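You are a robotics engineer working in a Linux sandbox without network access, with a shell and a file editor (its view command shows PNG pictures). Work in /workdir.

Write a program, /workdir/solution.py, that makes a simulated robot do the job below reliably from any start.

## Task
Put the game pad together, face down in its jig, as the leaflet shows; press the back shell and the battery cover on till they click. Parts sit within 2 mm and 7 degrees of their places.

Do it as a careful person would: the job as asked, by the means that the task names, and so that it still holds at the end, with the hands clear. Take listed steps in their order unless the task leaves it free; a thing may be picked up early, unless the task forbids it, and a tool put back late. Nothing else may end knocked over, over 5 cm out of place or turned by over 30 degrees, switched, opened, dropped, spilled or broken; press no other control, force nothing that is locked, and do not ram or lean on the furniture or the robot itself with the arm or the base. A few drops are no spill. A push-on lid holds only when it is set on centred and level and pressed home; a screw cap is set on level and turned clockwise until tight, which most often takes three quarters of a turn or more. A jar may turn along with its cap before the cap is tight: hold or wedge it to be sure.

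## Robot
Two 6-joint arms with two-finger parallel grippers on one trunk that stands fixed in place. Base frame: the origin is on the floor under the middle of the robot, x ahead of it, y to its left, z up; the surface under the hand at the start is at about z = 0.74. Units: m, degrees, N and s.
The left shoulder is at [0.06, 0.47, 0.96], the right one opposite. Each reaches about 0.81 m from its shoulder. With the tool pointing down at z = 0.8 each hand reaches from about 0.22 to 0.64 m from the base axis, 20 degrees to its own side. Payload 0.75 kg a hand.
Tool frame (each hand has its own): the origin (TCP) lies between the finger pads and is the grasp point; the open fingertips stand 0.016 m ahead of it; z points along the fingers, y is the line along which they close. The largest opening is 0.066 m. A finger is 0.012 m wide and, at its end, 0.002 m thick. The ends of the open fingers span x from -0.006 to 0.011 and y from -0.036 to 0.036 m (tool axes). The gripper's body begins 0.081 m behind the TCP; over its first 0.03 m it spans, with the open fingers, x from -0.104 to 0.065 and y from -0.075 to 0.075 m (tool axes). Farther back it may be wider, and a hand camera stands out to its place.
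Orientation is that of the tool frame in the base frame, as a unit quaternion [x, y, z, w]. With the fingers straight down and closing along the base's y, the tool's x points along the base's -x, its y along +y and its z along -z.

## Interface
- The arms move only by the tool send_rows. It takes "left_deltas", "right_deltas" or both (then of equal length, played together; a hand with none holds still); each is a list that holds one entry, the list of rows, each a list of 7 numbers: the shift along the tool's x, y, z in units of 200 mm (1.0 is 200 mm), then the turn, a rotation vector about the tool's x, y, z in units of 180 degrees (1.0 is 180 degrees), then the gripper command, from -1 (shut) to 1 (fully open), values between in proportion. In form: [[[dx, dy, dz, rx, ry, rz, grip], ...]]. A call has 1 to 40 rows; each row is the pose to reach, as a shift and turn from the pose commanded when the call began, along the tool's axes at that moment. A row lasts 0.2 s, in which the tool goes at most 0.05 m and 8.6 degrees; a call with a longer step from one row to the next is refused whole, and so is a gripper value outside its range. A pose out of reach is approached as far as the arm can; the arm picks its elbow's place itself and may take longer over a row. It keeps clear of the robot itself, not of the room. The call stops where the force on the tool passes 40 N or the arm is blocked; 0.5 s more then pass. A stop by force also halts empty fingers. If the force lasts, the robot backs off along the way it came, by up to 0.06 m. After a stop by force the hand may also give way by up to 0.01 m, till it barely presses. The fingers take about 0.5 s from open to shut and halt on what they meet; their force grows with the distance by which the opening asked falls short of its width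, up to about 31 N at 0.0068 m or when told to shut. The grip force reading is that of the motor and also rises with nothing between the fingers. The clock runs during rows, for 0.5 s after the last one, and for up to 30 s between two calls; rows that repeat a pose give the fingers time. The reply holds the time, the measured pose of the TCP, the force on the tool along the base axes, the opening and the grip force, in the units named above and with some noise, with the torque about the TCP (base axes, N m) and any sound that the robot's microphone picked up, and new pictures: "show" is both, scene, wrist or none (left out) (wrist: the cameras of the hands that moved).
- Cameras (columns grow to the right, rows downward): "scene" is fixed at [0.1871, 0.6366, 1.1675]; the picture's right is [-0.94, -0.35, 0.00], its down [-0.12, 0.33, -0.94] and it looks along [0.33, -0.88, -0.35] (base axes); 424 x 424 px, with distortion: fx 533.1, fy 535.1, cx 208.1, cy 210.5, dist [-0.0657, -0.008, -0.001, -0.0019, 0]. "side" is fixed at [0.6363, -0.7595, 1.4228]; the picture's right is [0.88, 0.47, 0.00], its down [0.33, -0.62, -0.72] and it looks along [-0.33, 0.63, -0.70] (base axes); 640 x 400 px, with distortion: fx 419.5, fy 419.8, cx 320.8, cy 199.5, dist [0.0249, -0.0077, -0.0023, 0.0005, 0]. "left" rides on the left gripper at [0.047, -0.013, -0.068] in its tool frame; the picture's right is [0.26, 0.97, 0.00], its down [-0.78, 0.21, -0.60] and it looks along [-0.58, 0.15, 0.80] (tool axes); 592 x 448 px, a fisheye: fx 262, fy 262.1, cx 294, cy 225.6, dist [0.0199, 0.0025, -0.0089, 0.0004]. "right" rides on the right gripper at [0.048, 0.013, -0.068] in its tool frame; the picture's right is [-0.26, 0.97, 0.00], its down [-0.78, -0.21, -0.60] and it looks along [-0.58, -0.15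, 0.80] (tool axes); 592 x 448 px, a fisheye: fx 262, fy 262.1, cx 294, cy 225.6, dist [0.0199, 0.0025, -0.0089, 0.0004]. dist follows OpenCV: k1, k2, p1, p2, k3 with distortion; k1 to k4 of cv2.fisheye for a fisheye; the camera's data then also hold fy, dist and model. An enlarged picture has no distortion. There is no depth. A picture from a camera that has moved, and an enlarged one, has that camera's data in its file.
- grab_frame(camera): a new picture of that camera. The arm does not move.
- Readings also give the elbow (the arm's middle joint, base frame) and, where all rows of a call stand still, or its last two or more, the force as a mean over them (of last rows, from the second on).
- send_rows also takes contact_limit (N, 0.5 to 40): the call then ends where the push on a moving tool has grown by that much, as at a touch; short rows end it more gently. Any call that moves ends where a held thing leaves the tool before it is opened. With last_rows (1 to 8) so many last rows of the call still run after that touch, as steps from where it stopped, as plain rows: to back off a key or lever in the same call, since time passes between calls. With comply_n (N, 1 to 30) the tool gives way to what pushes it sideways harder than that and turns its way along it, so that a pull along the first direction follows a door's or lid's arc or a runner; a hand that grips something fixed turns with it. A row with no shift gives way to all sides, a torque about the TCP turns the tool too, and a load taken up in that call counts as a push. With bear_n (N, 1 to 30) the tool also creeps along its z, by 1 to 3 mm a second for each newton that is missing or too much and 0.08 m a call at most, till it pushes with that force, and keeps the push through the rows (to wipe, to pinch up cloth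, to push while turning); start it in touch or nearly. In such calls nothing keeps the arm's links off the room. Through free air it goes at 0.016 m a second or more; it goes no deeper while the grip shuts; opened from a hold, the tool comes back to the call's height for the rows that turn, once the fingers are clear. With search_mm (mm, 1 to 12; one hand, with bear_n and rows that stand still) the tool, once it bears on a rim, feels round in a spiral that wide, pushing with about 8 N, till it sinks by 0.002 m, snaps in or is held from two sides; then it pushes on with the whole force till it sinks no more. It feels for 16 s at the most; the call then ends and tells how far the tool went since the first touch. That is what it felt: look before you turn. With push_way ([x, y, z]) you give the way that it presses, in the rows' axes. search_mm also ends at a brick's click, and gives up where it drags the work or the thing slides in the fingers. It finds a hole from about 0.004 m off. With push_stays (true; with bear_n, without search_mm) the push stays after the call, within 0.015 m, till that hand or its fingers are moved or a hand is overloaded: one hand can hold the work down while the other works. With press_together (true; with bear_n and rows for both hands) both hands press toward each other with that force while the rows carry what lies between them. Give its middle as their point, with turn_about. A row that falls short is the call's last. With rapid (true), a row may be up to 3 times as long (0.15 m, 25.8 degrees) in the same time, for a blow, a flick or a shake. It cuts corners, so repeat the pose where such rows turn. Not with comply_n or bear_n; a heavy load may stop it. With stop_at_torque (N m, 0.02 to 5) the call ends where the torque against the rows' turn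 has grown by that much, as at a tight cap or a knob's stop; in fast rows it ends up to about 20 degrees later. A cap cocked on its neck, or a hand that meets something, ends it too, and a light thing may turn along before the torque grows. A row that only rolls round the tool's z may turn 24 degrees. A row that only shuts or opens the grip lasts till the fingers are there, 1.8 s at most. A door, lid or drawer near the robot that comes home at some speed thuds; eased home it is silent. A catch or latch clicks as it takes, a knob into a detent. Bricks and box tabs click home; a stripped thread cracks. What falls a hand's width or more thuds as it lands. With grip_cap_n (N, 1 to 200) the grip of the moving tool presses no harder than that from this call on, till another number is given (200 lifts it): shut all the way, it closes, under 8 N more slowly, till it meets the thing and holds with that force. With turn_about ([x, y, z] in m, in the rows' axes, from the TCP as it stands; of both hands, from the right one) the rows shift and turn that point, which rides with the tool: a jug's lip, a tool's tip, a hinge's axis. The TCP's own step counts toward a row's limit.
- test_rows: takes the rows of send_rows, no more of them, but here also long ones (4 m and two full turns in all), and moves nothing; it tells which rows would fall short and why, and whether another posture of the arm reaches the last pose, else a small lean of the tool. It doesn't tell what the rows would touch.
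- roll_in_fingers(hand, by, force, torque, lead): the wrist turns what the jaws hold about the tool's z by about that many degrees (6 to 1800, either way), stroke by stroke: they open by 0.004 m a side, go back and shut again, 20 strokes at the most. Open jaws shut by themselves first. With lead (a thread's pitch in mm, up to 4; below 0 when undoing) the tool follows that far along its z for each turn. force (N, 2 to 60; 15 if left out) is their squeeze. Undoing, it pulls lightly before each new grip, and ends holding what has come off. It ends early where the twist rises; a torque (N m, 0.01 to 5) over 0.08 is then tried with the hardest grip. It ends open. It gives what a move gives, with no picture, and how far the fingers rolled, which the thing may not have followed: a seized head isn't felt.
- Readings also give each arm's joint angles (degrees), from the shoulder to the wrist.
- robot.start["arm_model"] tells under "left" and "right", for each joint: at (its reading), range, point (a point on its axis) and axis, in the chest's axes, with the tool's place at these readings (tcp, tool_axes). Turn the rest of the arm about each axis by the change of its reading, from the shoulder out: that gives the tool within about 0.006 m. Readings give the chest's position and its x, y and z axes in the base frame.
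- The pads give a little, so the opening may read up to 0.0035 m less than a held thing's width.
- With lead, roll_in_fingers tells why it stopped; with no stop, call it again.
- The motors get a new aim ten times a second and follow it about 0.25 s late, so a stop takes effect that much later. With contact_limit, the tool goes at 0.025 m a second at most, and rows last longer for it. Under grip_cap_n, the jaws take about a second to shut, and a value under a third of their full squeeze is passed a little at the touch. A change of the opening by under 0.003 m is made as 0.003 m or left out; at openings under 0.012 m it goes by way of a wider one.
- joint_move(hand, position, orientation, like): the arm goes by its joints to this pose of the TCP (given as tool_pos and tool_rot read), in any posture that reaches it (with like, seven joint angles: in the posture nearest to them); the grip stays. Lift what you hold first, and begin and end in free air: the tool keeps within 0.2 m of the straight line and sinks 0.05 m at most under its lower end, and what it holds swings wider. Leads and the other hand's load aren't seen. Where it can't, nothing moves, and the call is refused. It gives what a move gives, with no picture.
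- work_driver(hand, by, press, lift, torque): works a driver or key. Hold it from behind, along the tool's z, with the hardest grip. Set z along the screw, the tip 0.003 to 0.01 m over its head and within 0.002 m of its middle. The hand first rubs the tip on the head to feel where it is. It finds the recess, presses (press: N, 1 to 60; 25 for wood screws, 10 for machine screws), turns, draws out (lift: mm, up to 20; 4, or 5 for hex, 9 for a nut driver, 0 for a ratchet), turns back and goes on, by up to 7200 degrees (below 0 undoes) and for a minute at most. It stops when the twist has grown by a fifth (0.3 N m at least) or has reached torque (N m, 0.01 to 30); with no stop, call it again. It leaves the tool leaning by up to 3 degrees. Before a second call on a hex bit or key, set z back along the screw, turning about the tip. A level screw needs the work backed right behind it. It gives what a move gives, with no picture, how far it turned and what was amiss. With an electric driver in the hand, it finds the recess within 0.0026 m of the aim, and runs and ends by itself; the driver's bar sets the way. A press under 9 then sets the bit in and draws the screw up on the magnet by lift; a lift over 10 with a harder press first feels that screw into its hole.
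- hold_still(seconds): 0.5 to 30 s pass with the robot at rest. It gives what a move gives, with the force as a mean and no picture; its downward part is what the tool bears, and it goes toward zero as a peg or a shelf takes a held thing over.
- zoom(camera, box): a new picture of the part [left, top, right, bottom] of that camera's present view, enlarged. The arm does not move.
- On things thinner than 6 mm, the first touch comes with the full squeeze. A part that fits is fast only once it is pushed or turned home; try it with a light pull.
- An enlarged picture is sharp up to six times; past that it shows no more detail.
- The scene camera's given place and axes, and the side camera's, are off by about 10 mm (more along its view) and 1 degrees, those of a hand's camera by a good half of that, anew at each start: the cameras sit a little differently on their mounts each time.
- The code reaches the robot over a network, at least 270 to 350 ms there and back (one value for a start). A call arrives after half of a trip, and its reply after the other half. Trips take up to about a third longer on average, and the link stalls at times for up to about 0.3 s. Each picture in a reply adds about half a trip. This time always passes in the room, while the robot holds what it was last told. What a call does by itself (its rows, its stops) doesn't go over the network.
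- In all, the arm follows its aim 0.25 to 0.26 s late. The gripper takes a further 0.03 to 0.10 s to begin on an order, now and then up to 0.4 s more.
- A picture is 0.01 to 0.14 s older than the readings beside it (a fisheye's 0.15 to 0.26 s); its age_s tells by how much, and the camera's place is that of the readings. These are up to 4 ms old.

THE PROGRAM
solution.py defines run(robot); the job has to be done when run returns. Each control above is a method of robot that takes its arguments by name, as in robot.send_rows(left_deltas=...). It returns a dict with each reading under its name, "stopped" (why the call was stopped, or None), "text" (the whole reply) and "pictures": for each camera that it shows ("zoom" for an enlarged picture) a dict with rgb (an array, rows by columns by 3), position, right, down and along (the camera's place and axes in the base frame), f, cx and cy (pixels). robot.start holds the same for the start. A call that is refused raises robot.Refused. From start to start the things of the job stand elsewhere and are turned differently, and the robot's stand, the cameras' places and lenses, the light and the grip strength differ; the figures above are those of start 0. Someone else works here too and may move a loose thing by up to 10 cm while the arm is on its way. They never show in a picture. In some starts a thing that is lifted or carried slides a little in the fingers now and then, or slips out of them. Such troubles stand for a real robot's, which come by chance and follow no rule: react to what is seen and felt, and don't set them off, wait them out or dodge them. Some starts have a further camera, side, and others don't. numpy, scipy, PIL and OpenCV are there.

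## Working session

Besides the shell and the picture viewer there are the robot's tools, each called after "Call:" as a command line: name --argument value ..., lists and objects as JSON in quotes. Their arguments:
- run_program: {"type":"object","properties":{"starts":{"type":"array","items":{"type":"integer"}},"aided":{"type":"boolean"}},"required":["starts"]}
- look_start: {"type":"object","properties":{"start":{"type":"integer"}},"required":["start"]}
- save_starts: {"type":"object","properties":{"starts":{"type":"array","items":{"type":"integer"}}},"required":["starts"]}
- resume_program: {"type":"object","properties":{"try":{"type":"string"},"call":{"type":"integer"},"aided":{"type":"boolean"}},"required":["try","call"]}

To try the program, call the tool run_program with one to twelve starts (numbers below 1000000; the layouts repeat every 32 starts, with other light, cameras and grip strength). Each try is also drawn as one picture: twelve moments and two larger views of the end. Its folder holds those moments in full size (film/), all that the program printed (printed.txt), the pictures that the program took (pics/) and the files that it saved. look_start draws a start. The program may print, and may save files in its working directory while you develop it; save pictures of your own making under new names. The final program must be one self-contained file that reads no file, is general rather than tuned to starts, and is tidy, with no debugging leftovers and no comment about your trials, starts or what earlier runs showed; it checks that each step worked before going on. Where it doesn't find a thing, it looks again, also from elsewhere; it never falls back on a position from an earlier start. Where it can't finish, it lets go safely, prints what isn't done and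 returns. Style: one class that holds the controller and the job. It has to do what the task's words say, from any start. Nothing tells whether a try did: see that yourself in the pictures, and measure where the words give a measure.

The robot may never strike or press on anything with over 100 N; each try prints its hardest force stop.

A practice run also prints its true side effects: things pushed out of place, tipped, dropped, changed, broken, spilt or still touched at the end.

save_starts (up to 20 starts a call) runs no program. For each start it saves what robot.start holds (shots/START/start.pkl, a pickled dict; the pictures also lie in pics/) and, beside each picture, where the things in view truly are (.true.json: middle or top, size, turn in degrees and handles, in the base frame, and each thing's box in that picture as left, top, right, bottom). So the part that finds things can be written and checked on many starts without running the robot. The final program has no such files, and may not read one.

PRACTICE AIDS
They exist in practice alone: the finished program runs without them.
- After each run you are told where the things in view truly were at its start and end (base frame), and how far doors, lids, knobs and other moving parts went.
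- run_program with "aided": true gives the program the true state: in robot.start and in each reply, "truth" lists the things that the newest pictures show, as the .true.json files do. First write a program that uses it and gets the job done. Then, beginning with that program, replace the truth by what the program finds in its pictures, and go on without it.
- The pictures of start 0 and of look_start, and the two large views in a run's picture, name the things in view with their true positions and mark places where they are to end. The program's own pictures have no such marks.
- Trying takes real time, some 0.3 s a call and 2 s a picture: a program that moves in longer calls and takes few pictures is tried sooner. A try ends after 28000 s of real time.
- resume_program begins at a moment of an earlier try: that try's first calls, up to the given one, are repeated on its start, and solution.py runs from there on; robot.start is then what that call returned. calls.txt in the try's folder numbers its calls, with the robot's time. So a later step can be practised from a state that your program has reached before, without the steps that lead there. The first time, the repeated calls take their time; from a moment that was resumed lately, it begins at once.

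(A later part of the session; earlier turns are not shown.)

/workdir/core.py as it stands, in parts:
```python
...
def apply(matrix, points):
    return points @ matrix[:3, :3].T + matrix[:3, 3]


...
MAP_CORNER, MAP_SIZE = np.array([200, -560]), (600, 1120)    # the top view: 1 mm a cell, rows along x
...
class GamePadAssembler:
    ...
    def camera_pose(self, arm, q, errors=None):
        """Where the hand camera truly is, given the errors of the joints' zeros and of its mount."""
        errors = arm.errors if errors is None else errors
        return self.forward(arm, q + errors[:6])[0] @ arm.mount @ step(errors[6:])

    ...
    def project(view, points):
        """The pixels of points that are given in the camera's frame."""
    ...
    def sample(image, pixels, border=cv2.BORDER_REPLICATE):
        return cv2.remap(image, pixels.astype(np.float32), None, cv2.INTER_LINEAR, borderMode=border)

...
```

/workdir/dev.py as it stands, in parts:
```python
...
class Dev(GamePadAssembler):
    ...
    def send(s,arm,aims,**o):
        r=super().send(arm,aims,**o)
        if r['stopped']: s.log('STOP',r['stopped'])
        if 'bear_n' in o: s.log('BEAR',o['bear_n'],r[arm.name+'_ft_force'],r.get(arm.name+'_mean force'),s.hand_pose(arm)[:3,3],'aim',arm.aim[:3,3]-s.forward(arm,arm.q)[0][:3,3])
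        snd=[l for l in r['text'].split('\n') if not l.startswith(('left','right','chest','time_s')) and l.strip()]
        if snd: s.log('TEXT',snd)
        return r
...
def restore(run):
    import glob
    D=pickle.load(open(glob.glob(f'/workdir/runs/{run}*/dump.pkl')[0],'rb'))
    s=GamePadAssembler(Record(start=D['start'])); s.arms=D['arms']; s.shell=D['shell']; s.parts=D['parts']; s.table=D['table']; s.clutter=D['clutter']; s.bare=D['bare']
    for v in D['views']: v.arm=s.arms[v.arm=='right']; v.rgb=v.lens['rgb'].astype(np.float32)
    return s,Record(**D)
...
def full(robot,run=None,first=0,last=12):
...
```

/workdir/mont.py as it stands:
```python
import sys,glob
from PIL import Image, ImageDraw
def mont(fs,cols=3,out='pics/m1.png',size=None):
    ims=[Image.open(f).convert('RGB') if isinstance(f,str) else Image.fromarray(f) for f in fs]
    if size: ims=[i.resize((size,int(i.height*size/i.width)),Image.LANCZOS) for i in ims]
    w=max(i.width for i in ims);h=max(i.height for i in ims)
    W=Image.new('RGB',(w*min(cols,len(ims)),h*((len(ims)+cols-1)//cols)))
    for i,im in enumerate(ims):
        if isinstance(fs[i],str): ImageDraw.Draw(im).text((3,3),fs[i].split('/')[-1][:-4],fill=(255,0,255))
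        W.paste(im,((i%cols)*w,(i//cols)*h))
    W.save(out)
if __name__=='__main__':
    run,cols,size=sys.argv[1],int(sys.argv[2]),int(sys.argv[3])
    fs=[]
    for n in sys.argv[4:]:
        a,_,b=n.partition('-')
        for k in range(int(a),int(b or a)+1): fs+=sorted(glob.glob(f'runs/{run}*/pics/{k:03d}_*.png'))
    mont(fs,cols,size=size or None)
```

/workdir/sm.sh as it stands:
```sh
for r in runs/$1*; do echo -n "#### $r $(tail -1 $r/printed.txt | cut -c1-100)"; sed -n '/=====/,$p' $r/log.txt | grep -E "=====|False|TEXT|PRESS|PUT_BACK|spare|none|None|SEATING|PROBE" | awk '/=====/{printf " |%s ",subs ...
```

Call:
run_program --starts '[2,3,4,5,6,7,9,10,11,12,13,15]'

```text
start 2: the program ran to its end; ended at 979 s after 427 calls; force stops 0; side effects: none; picture: runs/026_start2/film.png
truly, at the start (base frame, m): orange pad button middle [0.359, -0.017, 0.746], turned 171.0 degrees; cream pad button middle [0.395, 0.028, 0.746], turned -18.0 degrees; cream pad button middle [0.289, -0.125, 0.746], turned -164.0 degrees; orange pad button middle [0.397, -0.112, 0.746], turned 178.0 degrees; direction key middle [0.342, -0.08, 0.746], turned 138.0 degrees; start key strip middle [0.602, 0.076, 0.745], turned -114.0 degrees; contact rubber middle [0.468, 0.214, 0.756], turned -84.0 degrees; contact rubber middle [0.477, 0.139, 0.756], turned -84.0 degrees; pad circuit board middle [0.533, 0.183, 0.758], turned -84.0 degrees; battery pack middle [0.363, 0.122, 0.744], turned 73.0 degrees; back shell middle [0.402, -0.248, 0.749], turned 169.0 degrees; battery cover middle [0.587, -0.325, 0.746], turned -16.0 degrees; front shell middle [0.475, -0.05, 0.759], turned -90.0 degrees; alcohol bottle middle [0.375, -0.432, 0.783], turned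 -80.0 degrees; swab tube middle [0.455, -0.431, 0.783], turned -85.0 degrees; ribbed rest middle [0.503, 0.18, 0.747], turned -84.0 degrees
truly, at the end (base frame, m): orange pad button middle [0.463, -0.092, 0.753], turned -173.0 degrees; cream pad button middle [0.487, -0.092, 0.753], turned 15.0 degrees; cream pad button middle [0.475, -0.104, 0.753], turned -148.0 degrees; orange pad button middle [0.475, -0.08, 0.753], turned 150.0 degrees; direction key middle [0.475, -0.008, 0.753], turned 90.0 degrees; start key strip middle [0.469, -0.05, 0.753], turned 91.0 degrees; contact rubber middle [0.475, -0.092, 0.761], turned -90.0 degrees; contact rubber middle [0.475, -0.008, 0.761], turned -180.0 degrees; pad circuit board middle [0.475, -0.05, 0.766], turned -90.0 degrees; battery pack middle [0.475, -0.05, 0.778], turned 90.0 degrees; back shell middle [0.475, -0.05, 0.768], turned -90.0 degrees; battery cover middle [0.462, 0.001, 0.779], turned -89.0 degrees; front shell middle [0.475, -0.05, 0.759], turned -90.0 degrees; yellow lead middle [0.372, 0.431, 0.743]; ribbed rest middle [0.503, 0.18, 0.747], turned -84.0 degrees; leaflet middle [0.734, -0.05, 0.873], turned -90.0 degrees
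FAILED the cover is not in its place 978.0

start 3: the program ran to its end; ended at 266 s after 112 calls; force stops 0; side effects: none; picture: runs/026_start3/film.png
truly, at the start (base frame, m): orange pad button middle [0.588, 0.037, 0.746], turned 149.0 degrees; cream pad button middle [0.671, -0.364, 0.746], turned -62.0 degrees; cream pad button middle [0.351, -0.114, 0.746], turned -8.0 degrees; orange pad button middle [0.422, -0.236, 0.746], turned -84.0 degrees; direction key middle [0.403, 0.134, 0.746], turned 104.0 degrees; start key strip middle [0.602, -0.138, 0.745], turned -158.0 degrees; contact rubber middle [0.501, 0.185, 0.756], turned -78.0 degrees; contact rubber middle [0.518, 0.111, 0.756], turned -78.0 degrees; pad circuit board middle [0.569, 0.161, 0.758], turned -78.0 degrees; battery pack middle [0.403, -0.3, 0.744], turned 35.0 degrees; back shell middle [0.537, -0.281, 0.749], turned 4.0 degrees; battery cover middle [0.412, 0.056, 0.746], turned 126.0 degrees; front shell middle [0.525, -0.1, 0.759], turned -90.0 degrees; alcohol bottle middle [0.425, -0.482, 0.783], turned -80.0 degrees; polish bottle middle [0.35, -0.482, 0.776], turned -95.0 degrees; swab tube middle [0.505, -0.481, 0.783], turned -85.0 degrees
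truly, at the end (base frame, m): orange pad button middle [0.588, 0.037, 0.746], turned 149.0 degrees; cream pad button middle [0.671, -0.364, 0.746], turned -62.0 degrees; cream pad button middle [0.351, -0.114, 0.746], turned -8.0 degrees; orange pad button middle [0.422, -0.236, 0.746], turned -84.0 degrees; direction key middle [0.525, -0.058, 0.753], turned 90.0 degrees; start key strip middle [0.602, -0.138, 0.745], turned -158.0 degrees; contact rubber middle [0.501, 0.185, 0.756], turned -78.0 degrees; contact rubber middle [0.518, 0.111, 0.756], turned -78.0 degrees; pad circuit board middle [0.569, 0.161, 0.758], turned -78.0 degrees; battery pack middle [0.403, -0.3, 0.744], turned 35.0 degrees; back shell middle [0.537, -0.281, 0.749], turned 4.0 degrees; battery cover middle [0.412, 0.056, 0.746], turned 126.0 degrees; front shell middle [0.525, -0.1, 0.759], turned -90.0 degrees; leaflet middle [0.784, -0.1, 0.873], turned -90.0 degrees; yellow lead middle [0.422, 0.381, 0.743]; yellow plug middle [0.534, 0.347, 0.746], turned -90.0 degrees
FAILED the start strip lies where it cannot be gripped 265.7

start 4: the program ran to its end; ended at 151 s after 64 calls; force stops 0; side effects: none; picture: runs/026_start4/film.png
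truly, at the start (base frame, m): orange pad button middle [0.331, -0.084, 0.746], turned 38.0 degrees; cream pad button middle [0.341, -0.278, 0.746], turned 30.0 degrees; cream pad button middle [0.305, -0.001, 0.746], turned 51.0 degrees; orange pad button middle [0.374, -0.169, 0.746], turned 15.0 degrees; direction key middle [0.358, 0.132, 0.746], turned 106.0 degrees; start key strip middle [0.323, -0.034, 0.745], turned -171.0 degrees; contact rubber middle [0.463, 0.213, 0.756], turned -89.0 degrees; contact rubber middle [0.464, 0.137, 0.756], turned -89.0 degrees; pad circuit board middle [0.525, 0.176, 0.758], turned -89.0 degrees; battery pack middle [0.383, 0.006, 0.744], turned -136.0 degrees; back shell middle [0.471, -0.25, 0.749], turned 97.0 degrees; battery cover middle [0.568, -0.013, 0.746], turned 47.0 degrees; ribbed rest middle [0.495, 0.175, 0.747], turned -89.0 degrees; front shell middle [0.475, -0.05, 0.759], turned -90.0 degrees; alcohol bottle middle [0.375, -0.432, 0.783], turned -80.0 degrees; polish bottle middle [0.3, -0.432, 0.776], turned -95.0 degrees
truly, at the end (base frame, m): orange pad button middle [0.331, -0.084, 0.746], turned 38.0 degrees; cream pad button middle [0.341, -0.278, 0.746], turned 30.0 degrees; cream pad button middle [0.305, -0.001, 0.746], turned 51.0 degrees; orange pad button middle [0.374, -0.169, 0.746], turned 15.0 degrees; direction key middle [0.358, 0.132, 0.746], turned 106.0 degrees; start key strip middle [0.323, -0.034, 0.745], turned -171.0 degrees; contact rubber middle [0.463, 0.213, 0.756], turned -89.0 degrees; contact rubber middle [0.464, 0.137, 0.756], turned -89.0 degrees; pad circuit board middle [0.525, 0.176, 0.758], turned -89.0 degrees; battery pack middle [0.383, 0.006, 0.744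], turned -136.0 degrees; back shell middle [0.471, -0.25, 0.749], turned 97.0 degrees; battery cover middle [0.568, -0.013, 0.746], turned 47.0 degrees; ribbed rest middle [0.495, 0.175, 0.747], turned -89.0 degrees; polish bottle middle [0.3, -0.432, 0.776], turned -95.0 degrees; alcohol bottle middle [0.375, -0.432, 0.783], turned -80.0 degrees; front shell middle [0.475, -0.05, 0.759], turned -90.0 degrees
FAILED a pose is beyond the range of a joint 149.9

start 5: the program ran to its end; ended at 786 s after 359 calls; force stops 0; side effects: none; picture: runs/026_start5/film.png
truly, at the start (base frame, m): orange pad button middle [0.436, 0.048, 0.746], turned -137.0 degrees; cream pad button middle [0.292, -0.162, 0.746], turned -65.0 degrees; cream pad button middle [0.424, -0.38, 0.746], turned 78.0 degrees; orange pad button middle [0.533, -0.123, 0.746], turned -171.0 degrees; direction key middle [0.359, -0.156, 0.746], turned -31.0 degrees; start key strip middle [0.596, -0.129, 0.745], turned -70.0 degrees; contact rubber middle [0.509, 0.171, 0.756], turned -91.0 degrees; contact rubber middle [0.508, 0.095, 0.756], turned -91.0 degrees; pad circuit board middle [0.569, 0.133, 0.758], turned -91.0 degrees; battery pack middle [0.352, -0.002, 0.744], turned 8.0 degrees; back shell middle [0.574, -0.334, 0.749], turned 106.0 degrees; battery cover middle [0.476, -0.279, 0.746], turned -4.0 degrees; front shell middle [0.475, -0.1, 0.759], turned -90.0 degrees; ribbed rest middle [0.539, 0.133, 0.747], turned -91.0 degrees; yellow lead middle [0.372, 0.381, 0.743]; swab tube middle [0.455, -0.481, 0.783], turned -85.0 degrees
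truly, at the end (base frame, m): orange pad button middle [0.475, -0.13, 0.753], turned 165.0 degrees; cream pad button middle [0.487, -0.142, 0.753], turned 11.0 degrees; cream pad button middle [0.475, -0.154, 0.753], turned 153.0 degrees; orange pad button middle [0.463, -0.142, 0.753], turned -122.0 degrees; direction key middle [0.475, -0.058, 0.753], turned 1.0 degrees; start key strip middle [0.469, -0.1, 0.753], turned -89.0 degrees; contact rubber middle [0.475, -0.142, 0.761], turned -90.0 degrees; contact rubber middle [0.475, -0.058, 0.761], turned 180.0 degrees; pad circuit board middle [0.474, -0.1, 0.766], turned -90.0 degrees; battery pack middle [0.475, -0.1, 0.778], turned -90.0 degrees; back shell middle [0.475, -0.1, 0.768], turned -90.0 degrees; battery cover middle [0.476, -0.089, 0.788], turned -94.0 degrees; front shell middle [0.475, -0.1, 0.759], turned -90.0 degrees; yellow lead middle [0.372, 0.381, 0.743]; ribbed rest middle [0.539, 0.133, 0.747], turned -91.0 degrees; leaflet middle [0.734, -0.1, 0.873], turned -90.0 degrees
FAILED the cover is not in its place 785.0

start 6: the program ran to its end; ended at 933 s after 406 calls; force stops 0; side effects: none; picture: runs/026_start6/film.png
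truly, at the start (base frame, m): orange pad button middle [0.355, -0.115, 0.746], turned 148.0 degrees; cream pad button middle [0.376, 0.181, 0.746], turned -37.0 degrees; cream pad button middle [0.292, -0.064, 0.746], turned -71.0 degrees; orange pad button middle [0.291, -0.105, 0.746], turned -25.0 degrees; direction key middle [0.342, 0.044, 0.746], turned 159.0 degrees; start key strip middle [0.444, 0.148, 0.745], turned 91.0 degrees; contact rubber middle [0.516, 0.256, 0.756], turned -88.0 degrees; contact rubber middle [0.52, 0.18, 0.756], turned -88.0 degrees; pad circuit board middle [0.579, 0.22, 0.758], turned -88.0 degrees; battery pack middle [0.573, 0.055, 0.744], turned -10.0 degrees; back shell middle [0.492, -0.276, 0.749], turned 152.0 degrees; battery cover middle [0.403, 0.244, 0.746], turned 131.0 degrees; front shell middle [0.475, 0.0, 0.759], turned -90.0 degrees; alcohol bottle middle [0.375, -0.382, 0.783], turned -80.0 degrees; polish bottle middle [0.3, -0.382, 0.776], turned -95.0 degrees; swab tube middle [0.455, -0.381, 0.783], turned -85.0 degrees
truly, at the end (base frame, m): orange pad button middle [0.463, -0.042, 0.753], turned -153.0 degrees; cream pad button middle [0.475, -0.054, 0.753], turned 29.0 degrees; cream pad button middle [0.487, -0.042, 0.753], turned -87.0 degrees; orange pad button middle [0.475, -0.03, 0.753], turned -119.0 degrees; direction key middle [0.475, 0.042, 0.753], turned 90.0 degrees; start key strip middle [0.469, 0.0, 0.753], turned 91.0 degrees; contact rubber middle [0.475, 0.042, 0.761], turned 180.0 degrees; contact rubber middle [0.474, -0.042, 0.761], turned -90.0 degrees; pad circuit board middle [0.475, 0.0, 0.766], turned -90.0 degrees; battery pack middle [0.475, 0.0, 0.778], turned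 -90.0 degrees; back shell middle [0.475, 0.0, 0.768], turned -90.0 degrees; battery cover middle [0.475, 0.0, 0.779], turned 90.0 degrees; polish bottle middle [0.3, -0.382, 0.776], turned -95.0 degrees; alcohol bottle middle [0.375, -0.382, 0.783], turned -80.0 degrees; swab tube middle [0.455, -0.381, 0.783], turned -85.0 degrees; yellow lead middle [0.372, 0.481, 0.743]
done 932.4

start 7: the program ran to its end; ended at 716 s after 322 calls; force stops 0; side effects: none; picture: runs/026_start7/film.png
truly, at the start (base frame, m): orange pad button middle [0.505, 0.112, 0.746], turned 178.0 degrees; cream pad button middle [0.333, -0.236, 0.746], turned 41.0 degrees; cream pad button middle [0.391, -0.04, 0.746], turned -168.0 degrees; orange pad button middle [0.603, -0.141, 0.746], turned -92.0 degrees; direction key middle [0.398, 0.035, 0.746], turned -11.0 degrees; start key strip middle [0.334, -0.078, 0.745], turned 116.0 degrees; contact rubber middle [0.371, 0.192, 0.756], turned -92.0 degrees; contact rubber middle [0.368, 0.116, 0.756], turned -92.0 degrees; pad circuit board middle [0.43, 0.152, 0.758], turned -92.0 degrees; battery pack middle [0.57, -0.021, 0.744], turned 65.0 degrees; back shell middle [0.403, -0.306, 0.749], turned -13.0 degrees; battery cover middle [0.527, -0.188, 0.746], turned 88.0 degrees; ribbed rest middle [0.4, 0.153, 0.747], turned -92.0 degrees; front shell middle [0.475, -0.05, 0.759], turned -90.0 degrees; polish bottle middle [0.3, -0.432, 0.776], turned -95.0 degrees; alcohol bottle middle [0.375, -0.432, 0.783], turned -80.0 degrees
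truly, at the end (base frame, m): orange pad button middle [0.463, -0.092, 0.753], turned 164.0 degrees; cream pad button middle [0.487, -0.092, 0.753], turned 146.0 degrees; cream pad button middle [0.475, -0.104, 0.753], turned -151.0 degrees; orange pad button middle [0.475, -0.08, 0.753], turned -91.0 degrees; direction key middle [0.475, -0.008, 0.753], turned 0.0 degrees; start key strip middle [0.469, -0.05, 0.753], turned 91.0 degrees; contact rubber middle [0.475, -0.008, 0.761], turned 180.0 degrees; contact rubber middle [0.475, -0.092, 0.761], turned -90.0 degrees; pad circuit board middle [0.474, -0.05, 0.766], turned -90.0 degrees; battery pack middle [0.475, -0.047, 0.78], turned 90.0 degrees; back shell middle [0.475, -0.05, 0.768], turned 90.0 degrees; battery cover middle [0.527, -0.188, 0.746], turned 88.0 degrees; front shell middle [0.475, -0.05, 0.759], turned -90.0 degrees; ribbed rest middle [0.4, 0.153, 0.747], turned -92.0 degrees; yellow lead middle [0.372, 0.431, 0.743]; leaflet middle [0.734, -0.05, 0.873], turned -90.0 degrees
FAILED the battery is not in its place 715.8

start 9: the program ran to its end; ended at 1038 s after 465 calls; force stops 0; side effects: none; picture: runs/026_start9/film.png
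truly, at the start (base frame, m): orange pad button middle [0.342, 0.035, 0.746], turned 94.0 degrees; cream pad button middle [0.401, -0.094, 0.746], turned -21.0 degrees; cream pad button middle [0.325, -0.032, 0.746], turned 127.0 degrees; orange pad button middle [0.351, -0.222, 0.746], turned -109.0 degrees; direction key middle [0.393, -0.176, 0.746], turned 76.0 degrees; start key strip middle [0.37, -0.04, 0.745], turned 47.0 degrees; contact rubber middle [0.502, 0.17, 0.756], turned -86.0 degrees; contact rubber middle [0.507, 0.094, 0.756], turned -86.0 degrees; pad circuit board middle [0.565, 0.136, 0.758], turned -86.0 degrees; battery pack middle [0.378, 0.195, 0.744], turned -38.0 degrees; back shell middle [0.544, -0.264, 0.749], turned 53.0 degrees; battery cover middle [0.578, -0.02, 0.746], turned -140.0 degrees; ribbed rest middle [0.535, 0.134, 0.747], turned -86.0 degrees; front shell middle [0.475, -0.05, 0.759], turned -90.0 degrees; yellow lead middle [0.372, 0.431, 0.743]; yellow plug middle [0.484, 0.397, 0.746], turned -90.0 degrees
truly, at the end (base frame, m): orange pad button middle [0.475, -0.08, 0.753], turned 48.0 degrees; cream pad button middle [0.475, -0.104, 0.753], turned 10.0 degrees; cream pad button middle [0.487, -0.092, 0.753], turned 154.0 degrees; direction key middle [0.475, -0.008, 0.753], turned 0.0 degrees; start key strip middle [0.469, -0.05, 0.753], turned -90.0 degrees; contact rubber middle [0.476, -0.092, 0.761], turned -90.0 degrees; contact rubber middle [0.475, -0.008, 0.761], turned -180.0 degrees; pad circuit board middle [0.474, -0.05, 0.766], turned -90.0 degrees; battery pack middle [0.475, -0.05, 0.778], turned -90.0 degrees; back shell middle [0.475, -0.05, 0.768], turned 90.0 degrees; battery cover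 middle [0.475, -0.05, 0.779], turned -90.0 degrees; polish bottle middle [0.3, -0.432, 0.776], turned -95.0 degrees; alcohol bottle middle [0.375, -0.432, 0.783], turned -80.0 degrees; yellow lead middle [0.372, 0.431, 0.743]; swab tube middle [0.455, -0.431, 0.783], turned -85.0 degrees; yellow plug middle [0.484, 0.397, 0.746], turned -90.0 degrees
done 1037.5

start 10: the program ran to its end; ended at 748 s after 344 calls; force stops 0; side effects: none; picture: runs/026_start10/film.png
truly, at the start (base frame, m): orange pad button middle [0.333, -0.306, 0.746], turned -36.0 degrees; cream pad button middle [0.605, -0.249, 0.746], turned -89.0 degrees; cream pad button middle [0.391, -0.373, 0.746], turned -147.0 degrees; orange pad button middle [0.387, -0.091, 0.746], turned 171.0 degrees; direction key middle [0.378, -0.046, 0.746], turned -174.0 degrees; start key strip middle [0.388, -0.289, 0.745], turned 98.0 degrees; contact rubber middle [0.514, 0.162, 0.756], turned -88.0 degrees; contact rubber middle [0.516, 0.086, 0.756], turned -88.0 degrees; pad circuit board middle [0.576, 0.126, 0.758], turned -88.0 degrees; battery pack middle [0.305, 0.054, 0.744], turned -28.0 degrees; back shell middle [0.505, -0.269, 0.749], turned -174.0 degrees; battery cover middle [0.381, 0.07, 0.746], turned -35.0 degrees; front shell middle [0.475, -0.1, 0.759], turned -90.0 degrees; ribbed rest middle [0.546, 0.125, 0.747], turned -88.0 degrees; polish bottle middle [0.3, -0.482, 0.776], turned -95.0 degrees; alcohol bottle middle [0.375, -0.482, 0.783], turned -80.0 degrees
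truly, at the end (base frame, m): orange pad button middle [0.463, -0.142, 0.753], turned 12.0 degrees; cream pad button middle [0.475, -0.154, 0.753], turned -107.0 degrees; cream pad button middle [0.487, -0.142, 0.753], turned -23.0 degrees; orange pad button middle [0.475, -0.129, 0.753], turned 142.0 degrees; direction key middle [0.475, -0.058, 0.753], turned -180.0 degrees; start key strip middle [0.469, -0.1, 0.753], turned 89.0 degrees; contact rubber middle [0.475, -0.058, 0.761], turned 180.0 degrees; contact rubber middle [0.474, -0.142, 0.761], turned -90.0 degrees; pad circuit board middle [0.474, -0.099, 0.766], turned -90.0 degrees; battery pack middle [0.476, -0.099, 0.778], turned -90.0 degrees; back shell middle [0.475, -0.1, 0.768], turned -90.0 degrees; battery cover middle [0.475, -0.1, 0.779], turned -90.0 degrees; yellow lead middle [0.372, 0.381, 0.743]; polish bottle middle [0.3, -0.482, 0.776], turned -95.0 degrees; alcohol bottle middle [0.375, -0.482, 0.783], turned -80.0 degrees; yellow plug middle [0.484, 0.347, 0.746], turned -90.0 degrees
done 747.8

start 11: the program ran to its end; ended at 860 s after 375 calls; force stops 0; side effects: none; picture: runs/026_start11/film.png
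truly, at the start (base frame, m): orange pad button middle [0.402, 0.014, 0.746], turned -110.0 degrees; cream pad button middle [0.288, -0.069, 0.746], turned -142.0 degrees; cream pad button middle [0.362, -0.046, 0.746], turned 33.0 degrees; orange pad button middle [0.439, -0.158, 0.746], turned -93.0 degrees; direction key middle [0.59, 0.014, 0.746], turned -89.0 degrees; start key strip middle [0.336, 0.031, 0.745], turned 95.0 degrees; contact rubber middle [0.52, 0.249, 0.756], turned -99.0 degrees; contact rubber middle [0.508, 0.174, 0.756], turned -99.0 degrees; pad circuit board middle [0.574, 0.202, 0.758], turned -99.0 degrees; battery pack middle [0.357, 0.126, 0.744], turned 141.0 degrees; back shell middle [0.564, -0.205, 0.749], turned 90.0 degrees; battery cover middle [0.348, -0.14, 0.746], turned 107.0 degrees; ribbed rest middle [0.545, 0.207, 0.747], turned -99.0 degrees; front shell middle [0.475, 0.0, 0.759], turned -90.0 degrees; yellow plug middle [0.484, 0.447, 0.746], turned -90.0 degrees; yellow lead middle [0.372, 0.481, 0.743]
truly, at the end (base frame, m): orange pad button middle [0.463, -0.042, 0.753], turned -93.0 degrees; cream pad button middle [0.487, -0.042, 0.753], turned -179.0 degrees; cream pad button middle [0.475, -0.054, 0.753], turned 50.0 degrees; orange pad button middle [0.475, -0.03, 0.753], turned -153.0 degrees; direction key middle [0.475, 0.042, 0.753], turned 180.0 degrees; start key strip middle [0.469, 0.0, 0.753], turned 90.0 degrees; contact rubber middle [0.475, -0.042, 0.761], turned -90.0 degrees; contact rubber middle [0.475, 0.042, 0.761], turned 180.0 degrees; pad circuit board middle [0.475, 0.0, 0.766], turned -90.0 degrees; battery pack middle [0.475, 0.0, 0.778], turned -89.0 degrees; back shell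 middle [0.475, 0.0, 0.768], turned 90.0 degrees; battery cover middle [0.475, 0.0, 0.779], turned 90.0 degrees; polish bottle middle [0.3, -0.382, 0.776], turned -95.0 degrees; alcohol bottle middle [0.375, -0.382, 0.783], turned -80.0 degrees; swab tube middle [0.455, -0.381, 0.783], turned -85.0 degrees; yellow lead middle [0.372, 0.481, 0.743]
done 860.3

start 12: the program ran to its end; ended at 841 s after 378 calls; force stops 0; side effects: none; picture: runs/026_start12/film.png
truly, at the start (base frame, m): orange pad button middle [0.405, -0.068, 0.746], turned 121.0 degrees; cream pad button middle [0.37, -0.052, 0.746], turned -11.0 degrees; cream pad button middle [0.33, -0.337, 0.746], turned -109.0 degrees; orange pad button middle [0.594, -0.033, 0.746], turned -127.0 degrees; direction key middle [0.332, -0.124, 0.746], turned 66.0 degrees; start key strip middle [0.556, -0.095, 0.745], turned -60.0 degrees; contact rubber middle [0.394, 0.187, 0.756], turned -122.0 degrees; contact rubber middle [0.354, 0.122, 0.756], turned -122.0 degrees; pad circuit board middle [0.426, 0.122, 0.758], turned -122.0 degrees; battery pack middle [0.372, -0.272, 0.744], turned -11.0 degrees; back shell middle [0.53, -0.337, 0.749], turned -54.0 degrees; battery cover middle [0.3, -0.254, 0.746], turned 63.0 degrees; ribbed rest middle [0.4, 0.138, 0.747], turned -122.0 degrees; front shell middle [0.475, -0.1, 0.759], turned -90.0 degrees; yellow lead middle [0.372, 0.381, 0.743]; yellow plug middle [0.484, 0.347, 0.746], turned -90.0 degrees
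truly, at the end (base frame, m): orange pad button middle [0.475, -0.13, 0.753], turned 91.0 degrees; cream pad button middle [0.475, -0.154, 0.753], turned 17.0 degrees; cream pad button middle [0.487, -0.142, 0.753], turned 132.0 degrees; orange pad button middle [0.463, -0.142, 0.753], turned -77.0 degrees; direction key middle [0.475, -0.058, 0.753], turned 90.0 degrees; start key strip middle [0.469, -0.1, 0.753], turned -91.0 degrees; contact rubber middle [0.475, -0.058, 0.761], turned -180.0 degrees; contact rubber middle [0.475, -0.142, 0.761], turned -90.0 degrees; pad circuit board middle [0.475, -0.1, 0.766], turned -90.0 degrees; battery pack middle [0.475, -0.1, 0.778], turned -90.0 degrees; back shell middle [0.475, -0.1, 0.768], turned 90.0 degrees; battery cover middle [0.475, -0.1, 0.779], turned 90.0 degrees; yellow lead middle [0.372, 0.381, 0.743]; polish bottle middle [0.3, -0.482, 0.776], turned -95.0 degrees; alcohol bottle middle [0.375, -0.482, 0.783], turned -80.0 degrees; yellow plug middle [0.484, 0.347, 0.746], turned -90.0 degrees
done 840.8

start 13: the program ran to its end; ended at 860 s after 363 calls; force stops 0; side effects: none; picture: runs/026_start13/film.png
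truly, at the start (base frame, m): orange pad button middle [0.378, -0.192, 0.746], turned -76.0 degrees; cream pad button middle [0.42, -0.102, 0.746], turned -58.0 degrees; cream pad button middle [0.55, -0.13, 0.746], turned 39.0 degrees; orange pad button middle [0.366, -0.227, 0.746], turned 64.0 degrees; direction key middle [0.384, 0.194, 0.746], turned 92.0 degrees; start key strip middle [0.37, 0.06, 0.745], turned -18.0 degrees; contact rubber middle [0.539, 0.24, 0.756], turned -90.0 degrees; contact rubber middle [0.54, 0.164, 0.756], turned -90.0 degrees; pad circuit board middle [0.601, 0.202, 0.758], turned -90.0 degrees; battery pack middle [0.551, -0.189, 0.744], turned -25.0 degrees; back shell middle [0.579, -0.282, 0.749], turned 11.0 degrees; battery cover middle [0.345, -0.058, 0.746], turned 67.0 degrees; alcohol bottle middle [0.425, -0.382, 0.783], turned -80.0 degrees; polish bottle middle [0.35, -0.382, 0.776], turned -95.0 degrees; swab tube middle [0.505, -0.381, 0.783], turned -85.0 degrees; contact spray can middle [0.585, -0.38, 0.792], turned -105.0 degrees
truly, at the end (base frame, m): orange pad button middle [0.525, -0.029, 0.753], turned -167.0 degrees; cream pad button middle [0.537, -0.042, 0.753], turned 2.0 degrees; cream pad button middle [0.525, -0.054, 0.753], turned 91.0 degrees; orange pad button middle [0.513, -0.042, 0.753], turned 17.0 degrees; direction key middle [0.525, 0.042, 0.753], turned -180.0 degrees; start key strip middle [0.519, 0.0, 0.753], turned 90.0 degrees; contact rubber middle [0.526, 0.042, 0.761], turned -180.0 degrees; contact rubber middle [0.526, -0.042, 0.761], turned -90.0 degrees; pad circuit board middle [0.525, 0.0, 0.766], turned -90.0 degrees; battery pack middle [0.525, 0.0, 0.778], turned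 90.0 degrees; back shell middle [0.525, 0.0, 0.768], turned 90.0 degrees; battery cover middle [0.525, 0.0, 0.779], turned 90.0 degrees; polish bottle middle [0.35, -0.382, 0.776], turned -95.0 degrees; alcohol bottle middle [0.425, -0.382, 0.783], turned -80.0 degrees; swab tube middle [0.505, -0.381, 0.783], turned -85.0 degrees; yellow lead middle [0.422, 0.481, 0.743]
done 859.9

start 15: the program ran to its end; ended at 490 s after 225 calls; force stops 1, the hardest at 40 N; side effects: none; picture: runs/026_start15/film.png
truly, at the start (base frame, m): orange pad button middle [0.561, -0.173, 0.746], turned 59.0 degrees; cream pad button middle [0.405, -0.086, 0.746], turned -166.0 degrees; cream pad button middle [0.573, -0.092, 0.746], turned -138.0 degrees; orange pad button middle [0.546, -0.241, 0.746], turned 14.0 degrees; direction key middle [0.376, -0.274, 0.746], turned 27.0 degrees; start key strip middle [0.451, -0.421, 0.745], turned -110.0 degrees; contact rubber middle [0.491, 0.111, 0.756], turned -81.0 degrees; contact rubber middle [0.503, 0.036, 0.756], turned -81.0 degrees; pad circuit board middle [0.557, 0.083, 0.758], turned -81.0 degrees; battery pack middle [0.354, -0.126, 0.744], turned 31.0 degrees; back shell middle [0.564, -0.366, 0.749], turned -83.0 degrees; battery cover middle [0.452, -0.284, 0.746], turned -85.0 degrees; ribbed rest middle [0.528, 0.079, 0.747], turned -81.0 degrees; front shell middle [0.475, -0.15, 0.759], turned -90.0 degrees; yellow plug middle [0.484, 0.297, 0.746], turned -90.0 degrees; yellow lead middle [0.372, 0.331, 0.743]
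truly, at the end (base frame, m): orange pad button middle [0.463, -0.192, 0.753], turned 100.0 degrees; cream pad button middle [0.487, -0.192, 0.753], turned 103.0 degrees; cream pad button middle [0.475, -0.203, 0.753], turned 177.0 degrees; orange pad button middle [0.475, -0.18, 0.753], turned -1.0 degrees; direction key middle [0.475, -0.108, 0.753], turned 90.0 degrees; start key strip middle [0.469, -0.15, 0.753], turned -89.0 degrees; contact rubber middle [0.348, 0.001, 0.742], turned -44.0 degrees; contact rubber middle [0.503, 0.036, 0.756], turned -81.0 degrees; pad circuit board middle [0.557, 0.083, 0.758], turned -81.0 degrees; battery pack middle [0.354, -0.126, 0.744], turned 31.0 degrees; back shell middle [0.564, -0.366, 0.749], turned -83.0 degrees; battery cover middle [0.452, -0.284, 0.746], turned -85.0 degrees; ribbed rest middle [0.528, 0.079, 0.747], turned -81.0 degrees; front shell middle [0.475, -0.15, 0.759], turned -90.0 degrees; yellow lead middle [0.372, 0.331, 0.743]; yellow plug middle [0.484, 0.297, 0.746], turned -90.0 degrees
FAILED the rubber lies where it cannot be gripped 488.9
```

```bash
cd /workdir; sh sm.sh 026
```

```text
#### runs/026_start10 done 747.8 |dire ps. |star ps. |oran p. |oran ps. |crea p.pt. |crea ps. |rubb ps. |rubb Rpps. |boar p. |back p.*P. |batt p. |cove ps.*P. |end 
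#### runs/026_start11 done 860.3 |dire p. |star ps. |oran p. |oran p. |crea ps.pt.pt.pt.pt.pt. |crea p. |rubb ps. |rubb ps. |boar Rp. |back p.P.*P. |batt p. |cove ps.*P. |end 
#### runs/026_start12 done 840.8 |dire p. |star p. |oran p. |oran p. |crea ps.pt.pt. |crea ps. |rubb Rpp. |rubb ps. |boar Rp.pt. |back p.*P. |batt pssss.pt. |cove ps.*P. |end 
#### runs/026_start13 done 859.9 |dire p. |star p. |oran p. |oran ps. |crea p. |crea p. |rubb p. |rubb Rpp. |boar < 548.2 EXAMINE False [617.7 215.0 740.2 y-90.0 t0.0]>ps. |back Rp.P.*P. |batt p. |cove < 785.0 EXAMINE False [348.6 -55.6 740.2 y66.8 t0.0]>p.*P. |end 
#### runs/026_start15 FAILED the rubber lies where it cannot be gripped 488.9 |dire p. |star pss. |oran p. |oran < 269.0 EXAMINE False [560.4 -177.0 740.9 y-45.0 t0.0]>R < 283.0 TEXT ['stops so far: 1, the hardest at 40 N', 'stopped in row 1> < 283.0 EXAMINE False [498.7 429.4 740.9 y36.9 t0.0]> < 285.6 TEXT ['stops so far: 1, the hardest at 40 N']> < 291.8 TEXT ['stops so far: 1, the hardest at 40 N']> < 295.6 TEXT ['stops so far: 1, the hardest at 40 N']> < 298.3 TEXT ['stops so far: 1, the hardest at 40 N']> < 299.5 TEXT ['stops so far: 1, the hardest at 40 N']> < 301.7 TEXT ['stops so far: 1, the hardest at 40 N']> < 306.2 TEXT ['stops so far: 1, the hardest at 40 N']> < 309.4 TEXT ['stops so far: 1, the hardest at 40 N']> < 311.2 TEXT ['stops so far: 1, the hardest at 40 N']> < 313.0 TEXT ['stops so far: 1, the hardest at 40 N']> < 315.3 TEXT ['stops so far: 1, the hardest at 40 N']>p < 317.3 TEXT ['stops so far: 1, the hardest at 40 N']> < 319.5 TEXT ['stops so far: 1, the hardest at 40 N']> < 322.2 TEXT ['stops so far: 1, the hardest at 40 N']>. |crea < 327.8 TEXT ['stops so far: 1, the hardest at 40 N']> < 331.7 TEXT ['stops so far: 1, the hardest at 40 N']>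 < 334.3 TEXT ['stops so far: 1, the hardest at 40 N']> < 336.2 TEXT ['stops so far: 1, the hardest at 40 N']> < 337.7 TEXT ['stops so far: 1, the hardest at 40 N']> < 340.0 TEXT ['stops so far: 1, the hardest at 40 N']> < 346.7 TEXT ['stops so far: 1, the hardest at 40 N']> < 349.9 TEXT ['stops so far: 1, the hardest at 40 N']> < 351.8 TEXT ['stops so far: 1, the hardest at 40 N']> < 353.4 TEXT ['stops so far: 1, the hardest at 40 N']> < 355.3 TEXT ['stops so far: 1, the hardest at 40 N']> < 357.5 TEXT ['stops so far: 1, the hardest at 40 N']>p < 359.3 TEXT ['stops so far: 1, the hardest at 40 N']> < 361.3 TEXT ['stops so far: 1, the hardest at 40 N']> < 363.9 TEXT ['stops so far: 1, the hardest at 40 N']>. < 370.2 TEXT ['stops so far: 1, the hardest at 40 N']> < 372.5 TEXT ['stops so far: 1, the hardest at 40 N']> < 374.4 TEXT ['stops so far: 1, the hardest at 40 N']> < 376.6 TEXT ['stops so far: 1, the hardest at 40 N']>p < 378.5 TEXT ['stops so far: 1, the hardest at 40 N']> < 380.1 TEXT ['stops so far: 1, the hardest at 40 N']>t. |crea < 385.9 TEXT ['stops so far: 1, the hardest at 40 N']> < 391.0 TEXT ['stops so far: 1, the hardest at 40 N']> < 393.9 TEXT ['stops so far: 1, the hardest at 40 N']> < 395.7 TEXT ['stops so far: 1, the hardest at 40 N']> < 397.3 TEXT ['stops so far: 1, the hardest at 40 N']> < 398.7 TEXT ['stops so far: 1, the hardest at 40 N']> < 401.0 TEXT ['stops so far: 1, the hardest at 40 N']> < 406.1 TEXT ['stops so far: 1, the hardest at 40 N']> < 409.2 TEXT ['stops so far: 1, the hardest at 40 N']> < 411.1 TEXT ['stops so far: 1, the hardest at 40 N']> < 412.9 TEXT ['stops so far: 1, the hardest at 40 N']> < 414.7 TEXT ['stops so far: 1, the hardest at 40 N']> < 416.9 TEXT ['stops so far: 1, the hardest at 40 N']>p < 418.8 TEXT ['stops so far: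 1, the hardest at 40 N']> < 422.2 TEXT ['stops so far: 1, the hardest at 40 N']> < 424.0 TEXT ['stops so far: 1, the hardest at 40 N']> < 425.6 TEXT ['stops so far: 1, the hardest at 40 N']> < 427.5 TEXT ['stops so far: 1, the hardest at 40 N']> < 434.7 TEXT ['stops so far: 1, the hardest at 40 N']>s < 436.8 TEXT ['stops so far: 1, the hardest at 40 N']> < 439.0 TEXT ['stops so far: 1, the hardest at 40 N']> < 441.7 TEXT ['stops so far: 1, the hardest at 40 N']>. |rubb R < 447.8 TEXT ['stops so far: 1, the hardest at 40 N']> < 452.9 TEXT ['stops so far: 1, the hardest at 40 N']> < 456.5 TEXT ['stops so far: 1, the hardest at 40 N']> < 459.5 TEXT ['stops so far: 1, the hardest at 40 N']> < 461.1 TEXT ['stops so far: 1, the hardest at 40 N']> < 463.3 TEXT ['stops so far: 1, the hardest at 40 N']> < 465.6 TEXT ['stops so far: 1, the hardest at 40 N']> < 470.4 TEXT ['stops so far: 1, the hardest at 40 N']> < 473.6 TEXT ['stops so far: 1, the hardest at 40 N']> < 475.2 TEXT ['stops so far: 1, the hardest at 40 N']> < 477.9 TEXT ['stops so far: 1, the hardest at 40 N']> < 483.8 TEXT ['stops so far: 1, the hardest at 40 N']> < 488.9 TEXT ['stops so far: 1, the hardest at 40 N']> < 488.9 PLAN none rubber [349.3 -2.0 739.0 y45.0 t0.1]>
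#### runs/026_start2 FAILED the cover is not in its place 978.0 |dire p. |star Rps. |oran p. |oran p. |crea p.pt. |crea ps. |rubb p. |rubb Rpp. |boar ps. |back p.*P. |batt ps. |cove psssssssss.P.P < 978.0 SEATING False>
#### runs/026_start3 FAILED the start strip lies where it cannot be gripped 265.7 |dire < 140.8 EXAMINE False [402.1 136.0 739.9 y-45.0 t0.0]>Rps. |star < 233.0 PLAN none start strip [602.6 -135.3 739.9 y21.8 t0.0]> < 237.3 EXAMINE False [602.6 -135.3 739.9 y21.8 t0.0]> < 240.1 PLAN none start strip [731.8 -420.8 739.9 y0.0 t0.0]> < 246.3 EXAMINE False [731.8 -420.8 739.9 y0.0 t0.0]> < 256.5 EXAMINE False [214.3 -97.7 739.9 y-36.3 t0.0]> < 259.3 PLAN none start strip [603.7 -133.9 739.9 y22.6 t0.0]> < 265.7 PLAN none start strip [602.4 -134.4 740.7 y22.6 t0.3]>
#### runs/026_start4 FAILED a pose is beyond the range of a joint 149.9 |dire 
#### runs/026_start5 FAILED the cover is not in its place 785.0 |dire p. |star ps. |oran p. |oran pss. |crea ps. |crea ps. |rubb p. |rubb Rpps. |boar Rps. |back p.*P. |batt ps. |cove p < 779.4 HELD False 33.9 chg [-0. -0. -0. 0. 0. -0.] [-1.4 0.9 33.4 y-> < 785.0 SEATING False>
#### runs/026_start6 done 932.4 |dire pss. |star p. |oran pss. |oran ps. |crea ps. |crea p. |rubb p. |rubb ps. |boar p.pt. |back p.P.*P. |batt ps. |cove ps.*P.pt. |end 
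#### runs/026_start7 FAILED the battery is not in its place 715.8 |dire p. |star ps. |oran < 236.6 EXAMINE False [508.6 106.1 739.7 y-45.0 t0.0]>p. |oran p. |crea p. |crea < 375.7 EXAMINE False [393.0 -40.8 739.7 y-45.0 t0.0]> < 383.1 EXAMINE False [393.9 -42.8 739.7 y-45.0 t0.0]>ps. |rubb p. |rubb p. |boar Rp. |back p.*P. |batt < 657.7 EXAMINE False [576.0 -35.2 739.7 y30.6 t0.0]>pss < 715.8 SEATING False>
#### runs/026_start9 done 1037.5 |dire ps. |star p. |oran ps. |oran p. |crea ps. |crea ps. |rubb p. |rubb Rp < 527.6 TEXT ['stopped in row 9 (right hand): the held thing left the t> < 527.6 HELD False 4.5 chg [ 0. 0. 0. 0. 0. -0.] [-25.8 -68.3 43.0 > < 527.6 INSERT False> < 529.9 PUT_BACK>pp. |boar < 604.2 TEXT ['stopped in row 10 (left hand): the held thing left the t> < 604.2 HELD False 0.0 chg [ 0. -0. 0. 0. 0. -0.] [-18.1 9.3 43.5 y0> < 604.2 INSERT False> < 606.5 PUT_BACK>p. |back ps.*P. |batt Rpssssss. |cove < 958.5 EXAMINE False [574.5 -22.9 741.5 y-51.3 t0.0]>p.*P. |end 
```

```bash
cd /workdir && sed -i "s/not l.startswith(('left','right','chest','time_s'))/not l.startswith(('left','right','chest','time_s','stops so far'))/" dev.py && sed -i "s#| grep -E \"=====|False#| grep -v \"stops so far: ., the hardest at .. N'.$\" | grep -E \"=====|False#" sm.sh && awk '$1>258 && $1<300' runs/026_start15/log.txt | grep -v "N'\]$" | cut -c1-330 | head -24; echo; tail -8 runs/026_start4/log.txt | cut -c1-200
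```

```text
 259.6   mv r [ 476. -183.  758.] err [ 0.68  0.27 -0.12] [0.05 0.13 0.03] F [1.2, 0.4, -1.7] rch 471
 259.6 fit43 v42 button m1.00 t1.00 d [-0.17 -0.05  0.35] [ 0.51  0.38 -0.88]
 259.6 HELD True 11.8 chg [ 0.09  0.06 -0.38 -0.33 -0.4   0.96] [29.7 0.8 8.9 y29.0 t0.6]
 259.6 INSERT True
 264.4   mv r [ 476. -183.  780.] err [ 0.91  0.82 -0.15] [ 0.03 -0.06 -0.04] F [8.4, 7.2, -0.9] rch 473
 264.4 fit44 v43 front shell m0.95 t1.00 d [-0.04  0.2   0.37] [ 0.01 -0.01 -0.09]
 264.4 fit45 v43 button m1.00 t1.00 d [-0.06  0.28  0.22] [ 0.29 -0.01 -0.08]
 264.4 fit46 v43 button m1.00 t1.00 d [-0.2  -0.41 -0.99] [ 0.17 -0.13 -0.03]
 264.4 SEATING True [-0.06  0.28  0.22  0.29 -0.01 -0.08]
 264.4 ===== 3 orange button call 121
 264.4 PLAN orange button [560.4 -177.0 740.9 y-45.0 t0.0] right c2.2 w13 l7.5 tilt15 off [0. 2.] 
 269.0   mv r [ 562. -176.  788.] err [ 1.64 -0.27  3.01] [0.04 0.   0.21] F [-7.6, -4.1, -0.5] rch 528
 269.0 fit47 v44 button m0.54 t0.00 d [ 0.16 -0.02 -0.22] [-0.04 -0.03  0.17]
 269.0 EXAMINE False [560.4 -177.0 740.9 y-45.0 t0.0]
 271.9   mv r [ 563. -176.  871.] err [2.08 0.75 0.21] [ 0.16 -0.04 -0.19] F [9.7, 5.4, 1.1] rch 542
 271.9 SURVEY cream bu[405 -88] battery[ 353 -128] rubber[493 107] cover[ 450 -287] rubber[504  32] board[558  77] cream bu[575 -96] back she[ 559 -372] orange b[499 429] start st[ 449 -475] start st[569 554] start st[ 406 -474] start st[356 559] start st[ 700 -479] battery[487 298] orange b[ 540 -248]
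 271.9 PLAN orange button [498.7 429.4 740.9 y36.9 t0.0] left c11.1 w13 l7.5 tilt10 off [ 1. -1.] spare [350.0 20.0 740.9 y0.0 t0.0]
 278.5   mv r [ 310. -330.  931.] err [0.69 0.08 1.61] [-0.1  -0.11 -0.07] F [0.2, 1.2, 0.3] rch 342
 283.0 STOP stopped in row 14 (left hand): the force on the tool passed its limit at 40 N (the readings are from after the stop); the commanded pose is now the measured one
 283.0 TEXT ['stops so far: 1, the hardest at 40 N', 'stopped in row 14 (left hand): the force on the tool passed its limit at 40 N (the readings are from after the stop); the commanded pose is now the measured one']
 283.0   mv l [500. 429. 787.] err [-14.17 -19.67  36.1 ] [ 0.05 -1.74  1.16] F [1.0, -0.5, 1.7] rch 393
 283.0 fit48 v46 button m0.50 t1.00 d [-0.36  4.36  0.48] [-0.   -0.01 -0.74]
 283.0 EXAMINE False [498.7 429.4 740.9 y36.9 t0.0]
 285.6   mv l [486. 410. 871.] err [-1.64 -0.37  0.7 ] [-0.03  0.03 -0.16] F [-7.4, 0.4, -3.3] rch 403

 137.6 SURVEY cream bu[ 345 -275] cream bu[304   3] orange b[332 -81] start st[324 -32] directio[358 138] rubber[463 143] rubber[461 220] orange b[ 376 -165] battery[383  10] back she[ 474 -244] board
 137.6 ===== 0 direction key call 62
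 137.6 PLAN direction key [357.9 137.9 739.7 y45.0 t0.0] left c6.8 w31 l7.3 tilt35 off [-3.  0.] 
 149.9   mv l [356. 136. 793.] err [ 0.44  0.69 -0.67] [-0.08  0.19  0.05] F [-1.2, 1.4, -0.8] rch 455
 149.9 fit16 v28 key m0.95 t1.00 d [-1.55  0.49 -0.89] [-0.17  0.18 -4.7 ]
 149.9 fit17 v28 key m0.97 t1.00 d [ 0.01 -0.01  0.  ] [-0.08 -0.04 -0.44]
 149.9 EXAMINE True [356.5 137.1 738.8 y16.9 t0.3]
 149.9 PLAN direction key [356.5 137.1 738.8 y16.9 t0.3] left c6.2 w31 l7.3 tilt35 off [3. 0.] 
```

```bash
cd /workdir && cat t10.py; python3 - <<'E'
from dev import *
from mont import mont
ims=[]
for run in ('026_start15','026_start3'):
    s,D=restore(run)
    cells = np.moveaxis(np.indices(MAP_SIZE), 0, 2) + MAP_CORNER
    best=np.full(MAP_SIZE,9.); out=np.zeros(MAP_SIZE+(3,),np.float32)
    for v in D.views[:8]:
        P=apply(inv(s.camera_pose(v.arm,v.q)),np.dstack([cells,np.full(MAP_SIZE,s.table)]))
        px=s.project(v,P); im=s.sample(v.rgb,px,cv2.BORDER_CONSTANT)
        c=s.camera_pose(v.arm,v.q)[:3,3]; d=norm(cells-c[:2],axis=2)/300+5*(im.mean(2)<45)
        m=d<best; best[m]=d[m]; out[m]=im[m]
    out=out.astype(np.uint8).copy()
    cv2.drawContours(out,cv2.findContours(s.bare.astype(np.uint8),cv2.RETR_LIST,1)[0],-1,(255,0,0),1)
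    ims.append(out[::-1,::-1].copy())
mont(ims,1)
E
```

```text
from dev import *
from mont import mont
ims=[]
for run in sys.argv[1:]:
    s,D=restore(run); 
    import glob
    C=pickle.load(open(glob.glob(f'runs/{run}*/ck0.pkl')[0],'rb'))['state']
    cells = np.moveaxis(np.indices(MAP_SIZE), 0, 2) + MAP_CORNER; acc=np.zeros(MAP_SIZE+(3,)); W=np.zeros(MAP_SIZE)
    for v in D.views[:8]:
        cam=s.camera_pose(v.arm,v.q); P=apply(inv(cam),np.dstack([cells,np.full(MAP_SIZE,s.table)]))
        im=s.sample(v.rgb,s.project(v,P),cv2.BORDER_CONSTANT); w=(im.mean(2)>60)/norm(P,axis=2)**8+1e-30; acc+=im*w[...,None]; W+=w
    im=(acc/W[...,None]).astype(np.uint8)
    for lv,c in ((1,(0,255,0)),(100,(255,0,0))):
        cv2.drawContours(im,cv2.findContours((C['clutter']>lv).astype(np.uint8),cv2.RETR_LIST,cv2.CHAIN_APPROX_NONE)[0],-1,c,1)
    for p in C['parts']: cv2.putText(im,p.kind[:5],tuple(int(x) for x in (p.pose[:2,3]-MAP_CORNER)[::-1]),0,.45,(255,0,255),1)
    ims.append(im)
mont(ims,1)
```

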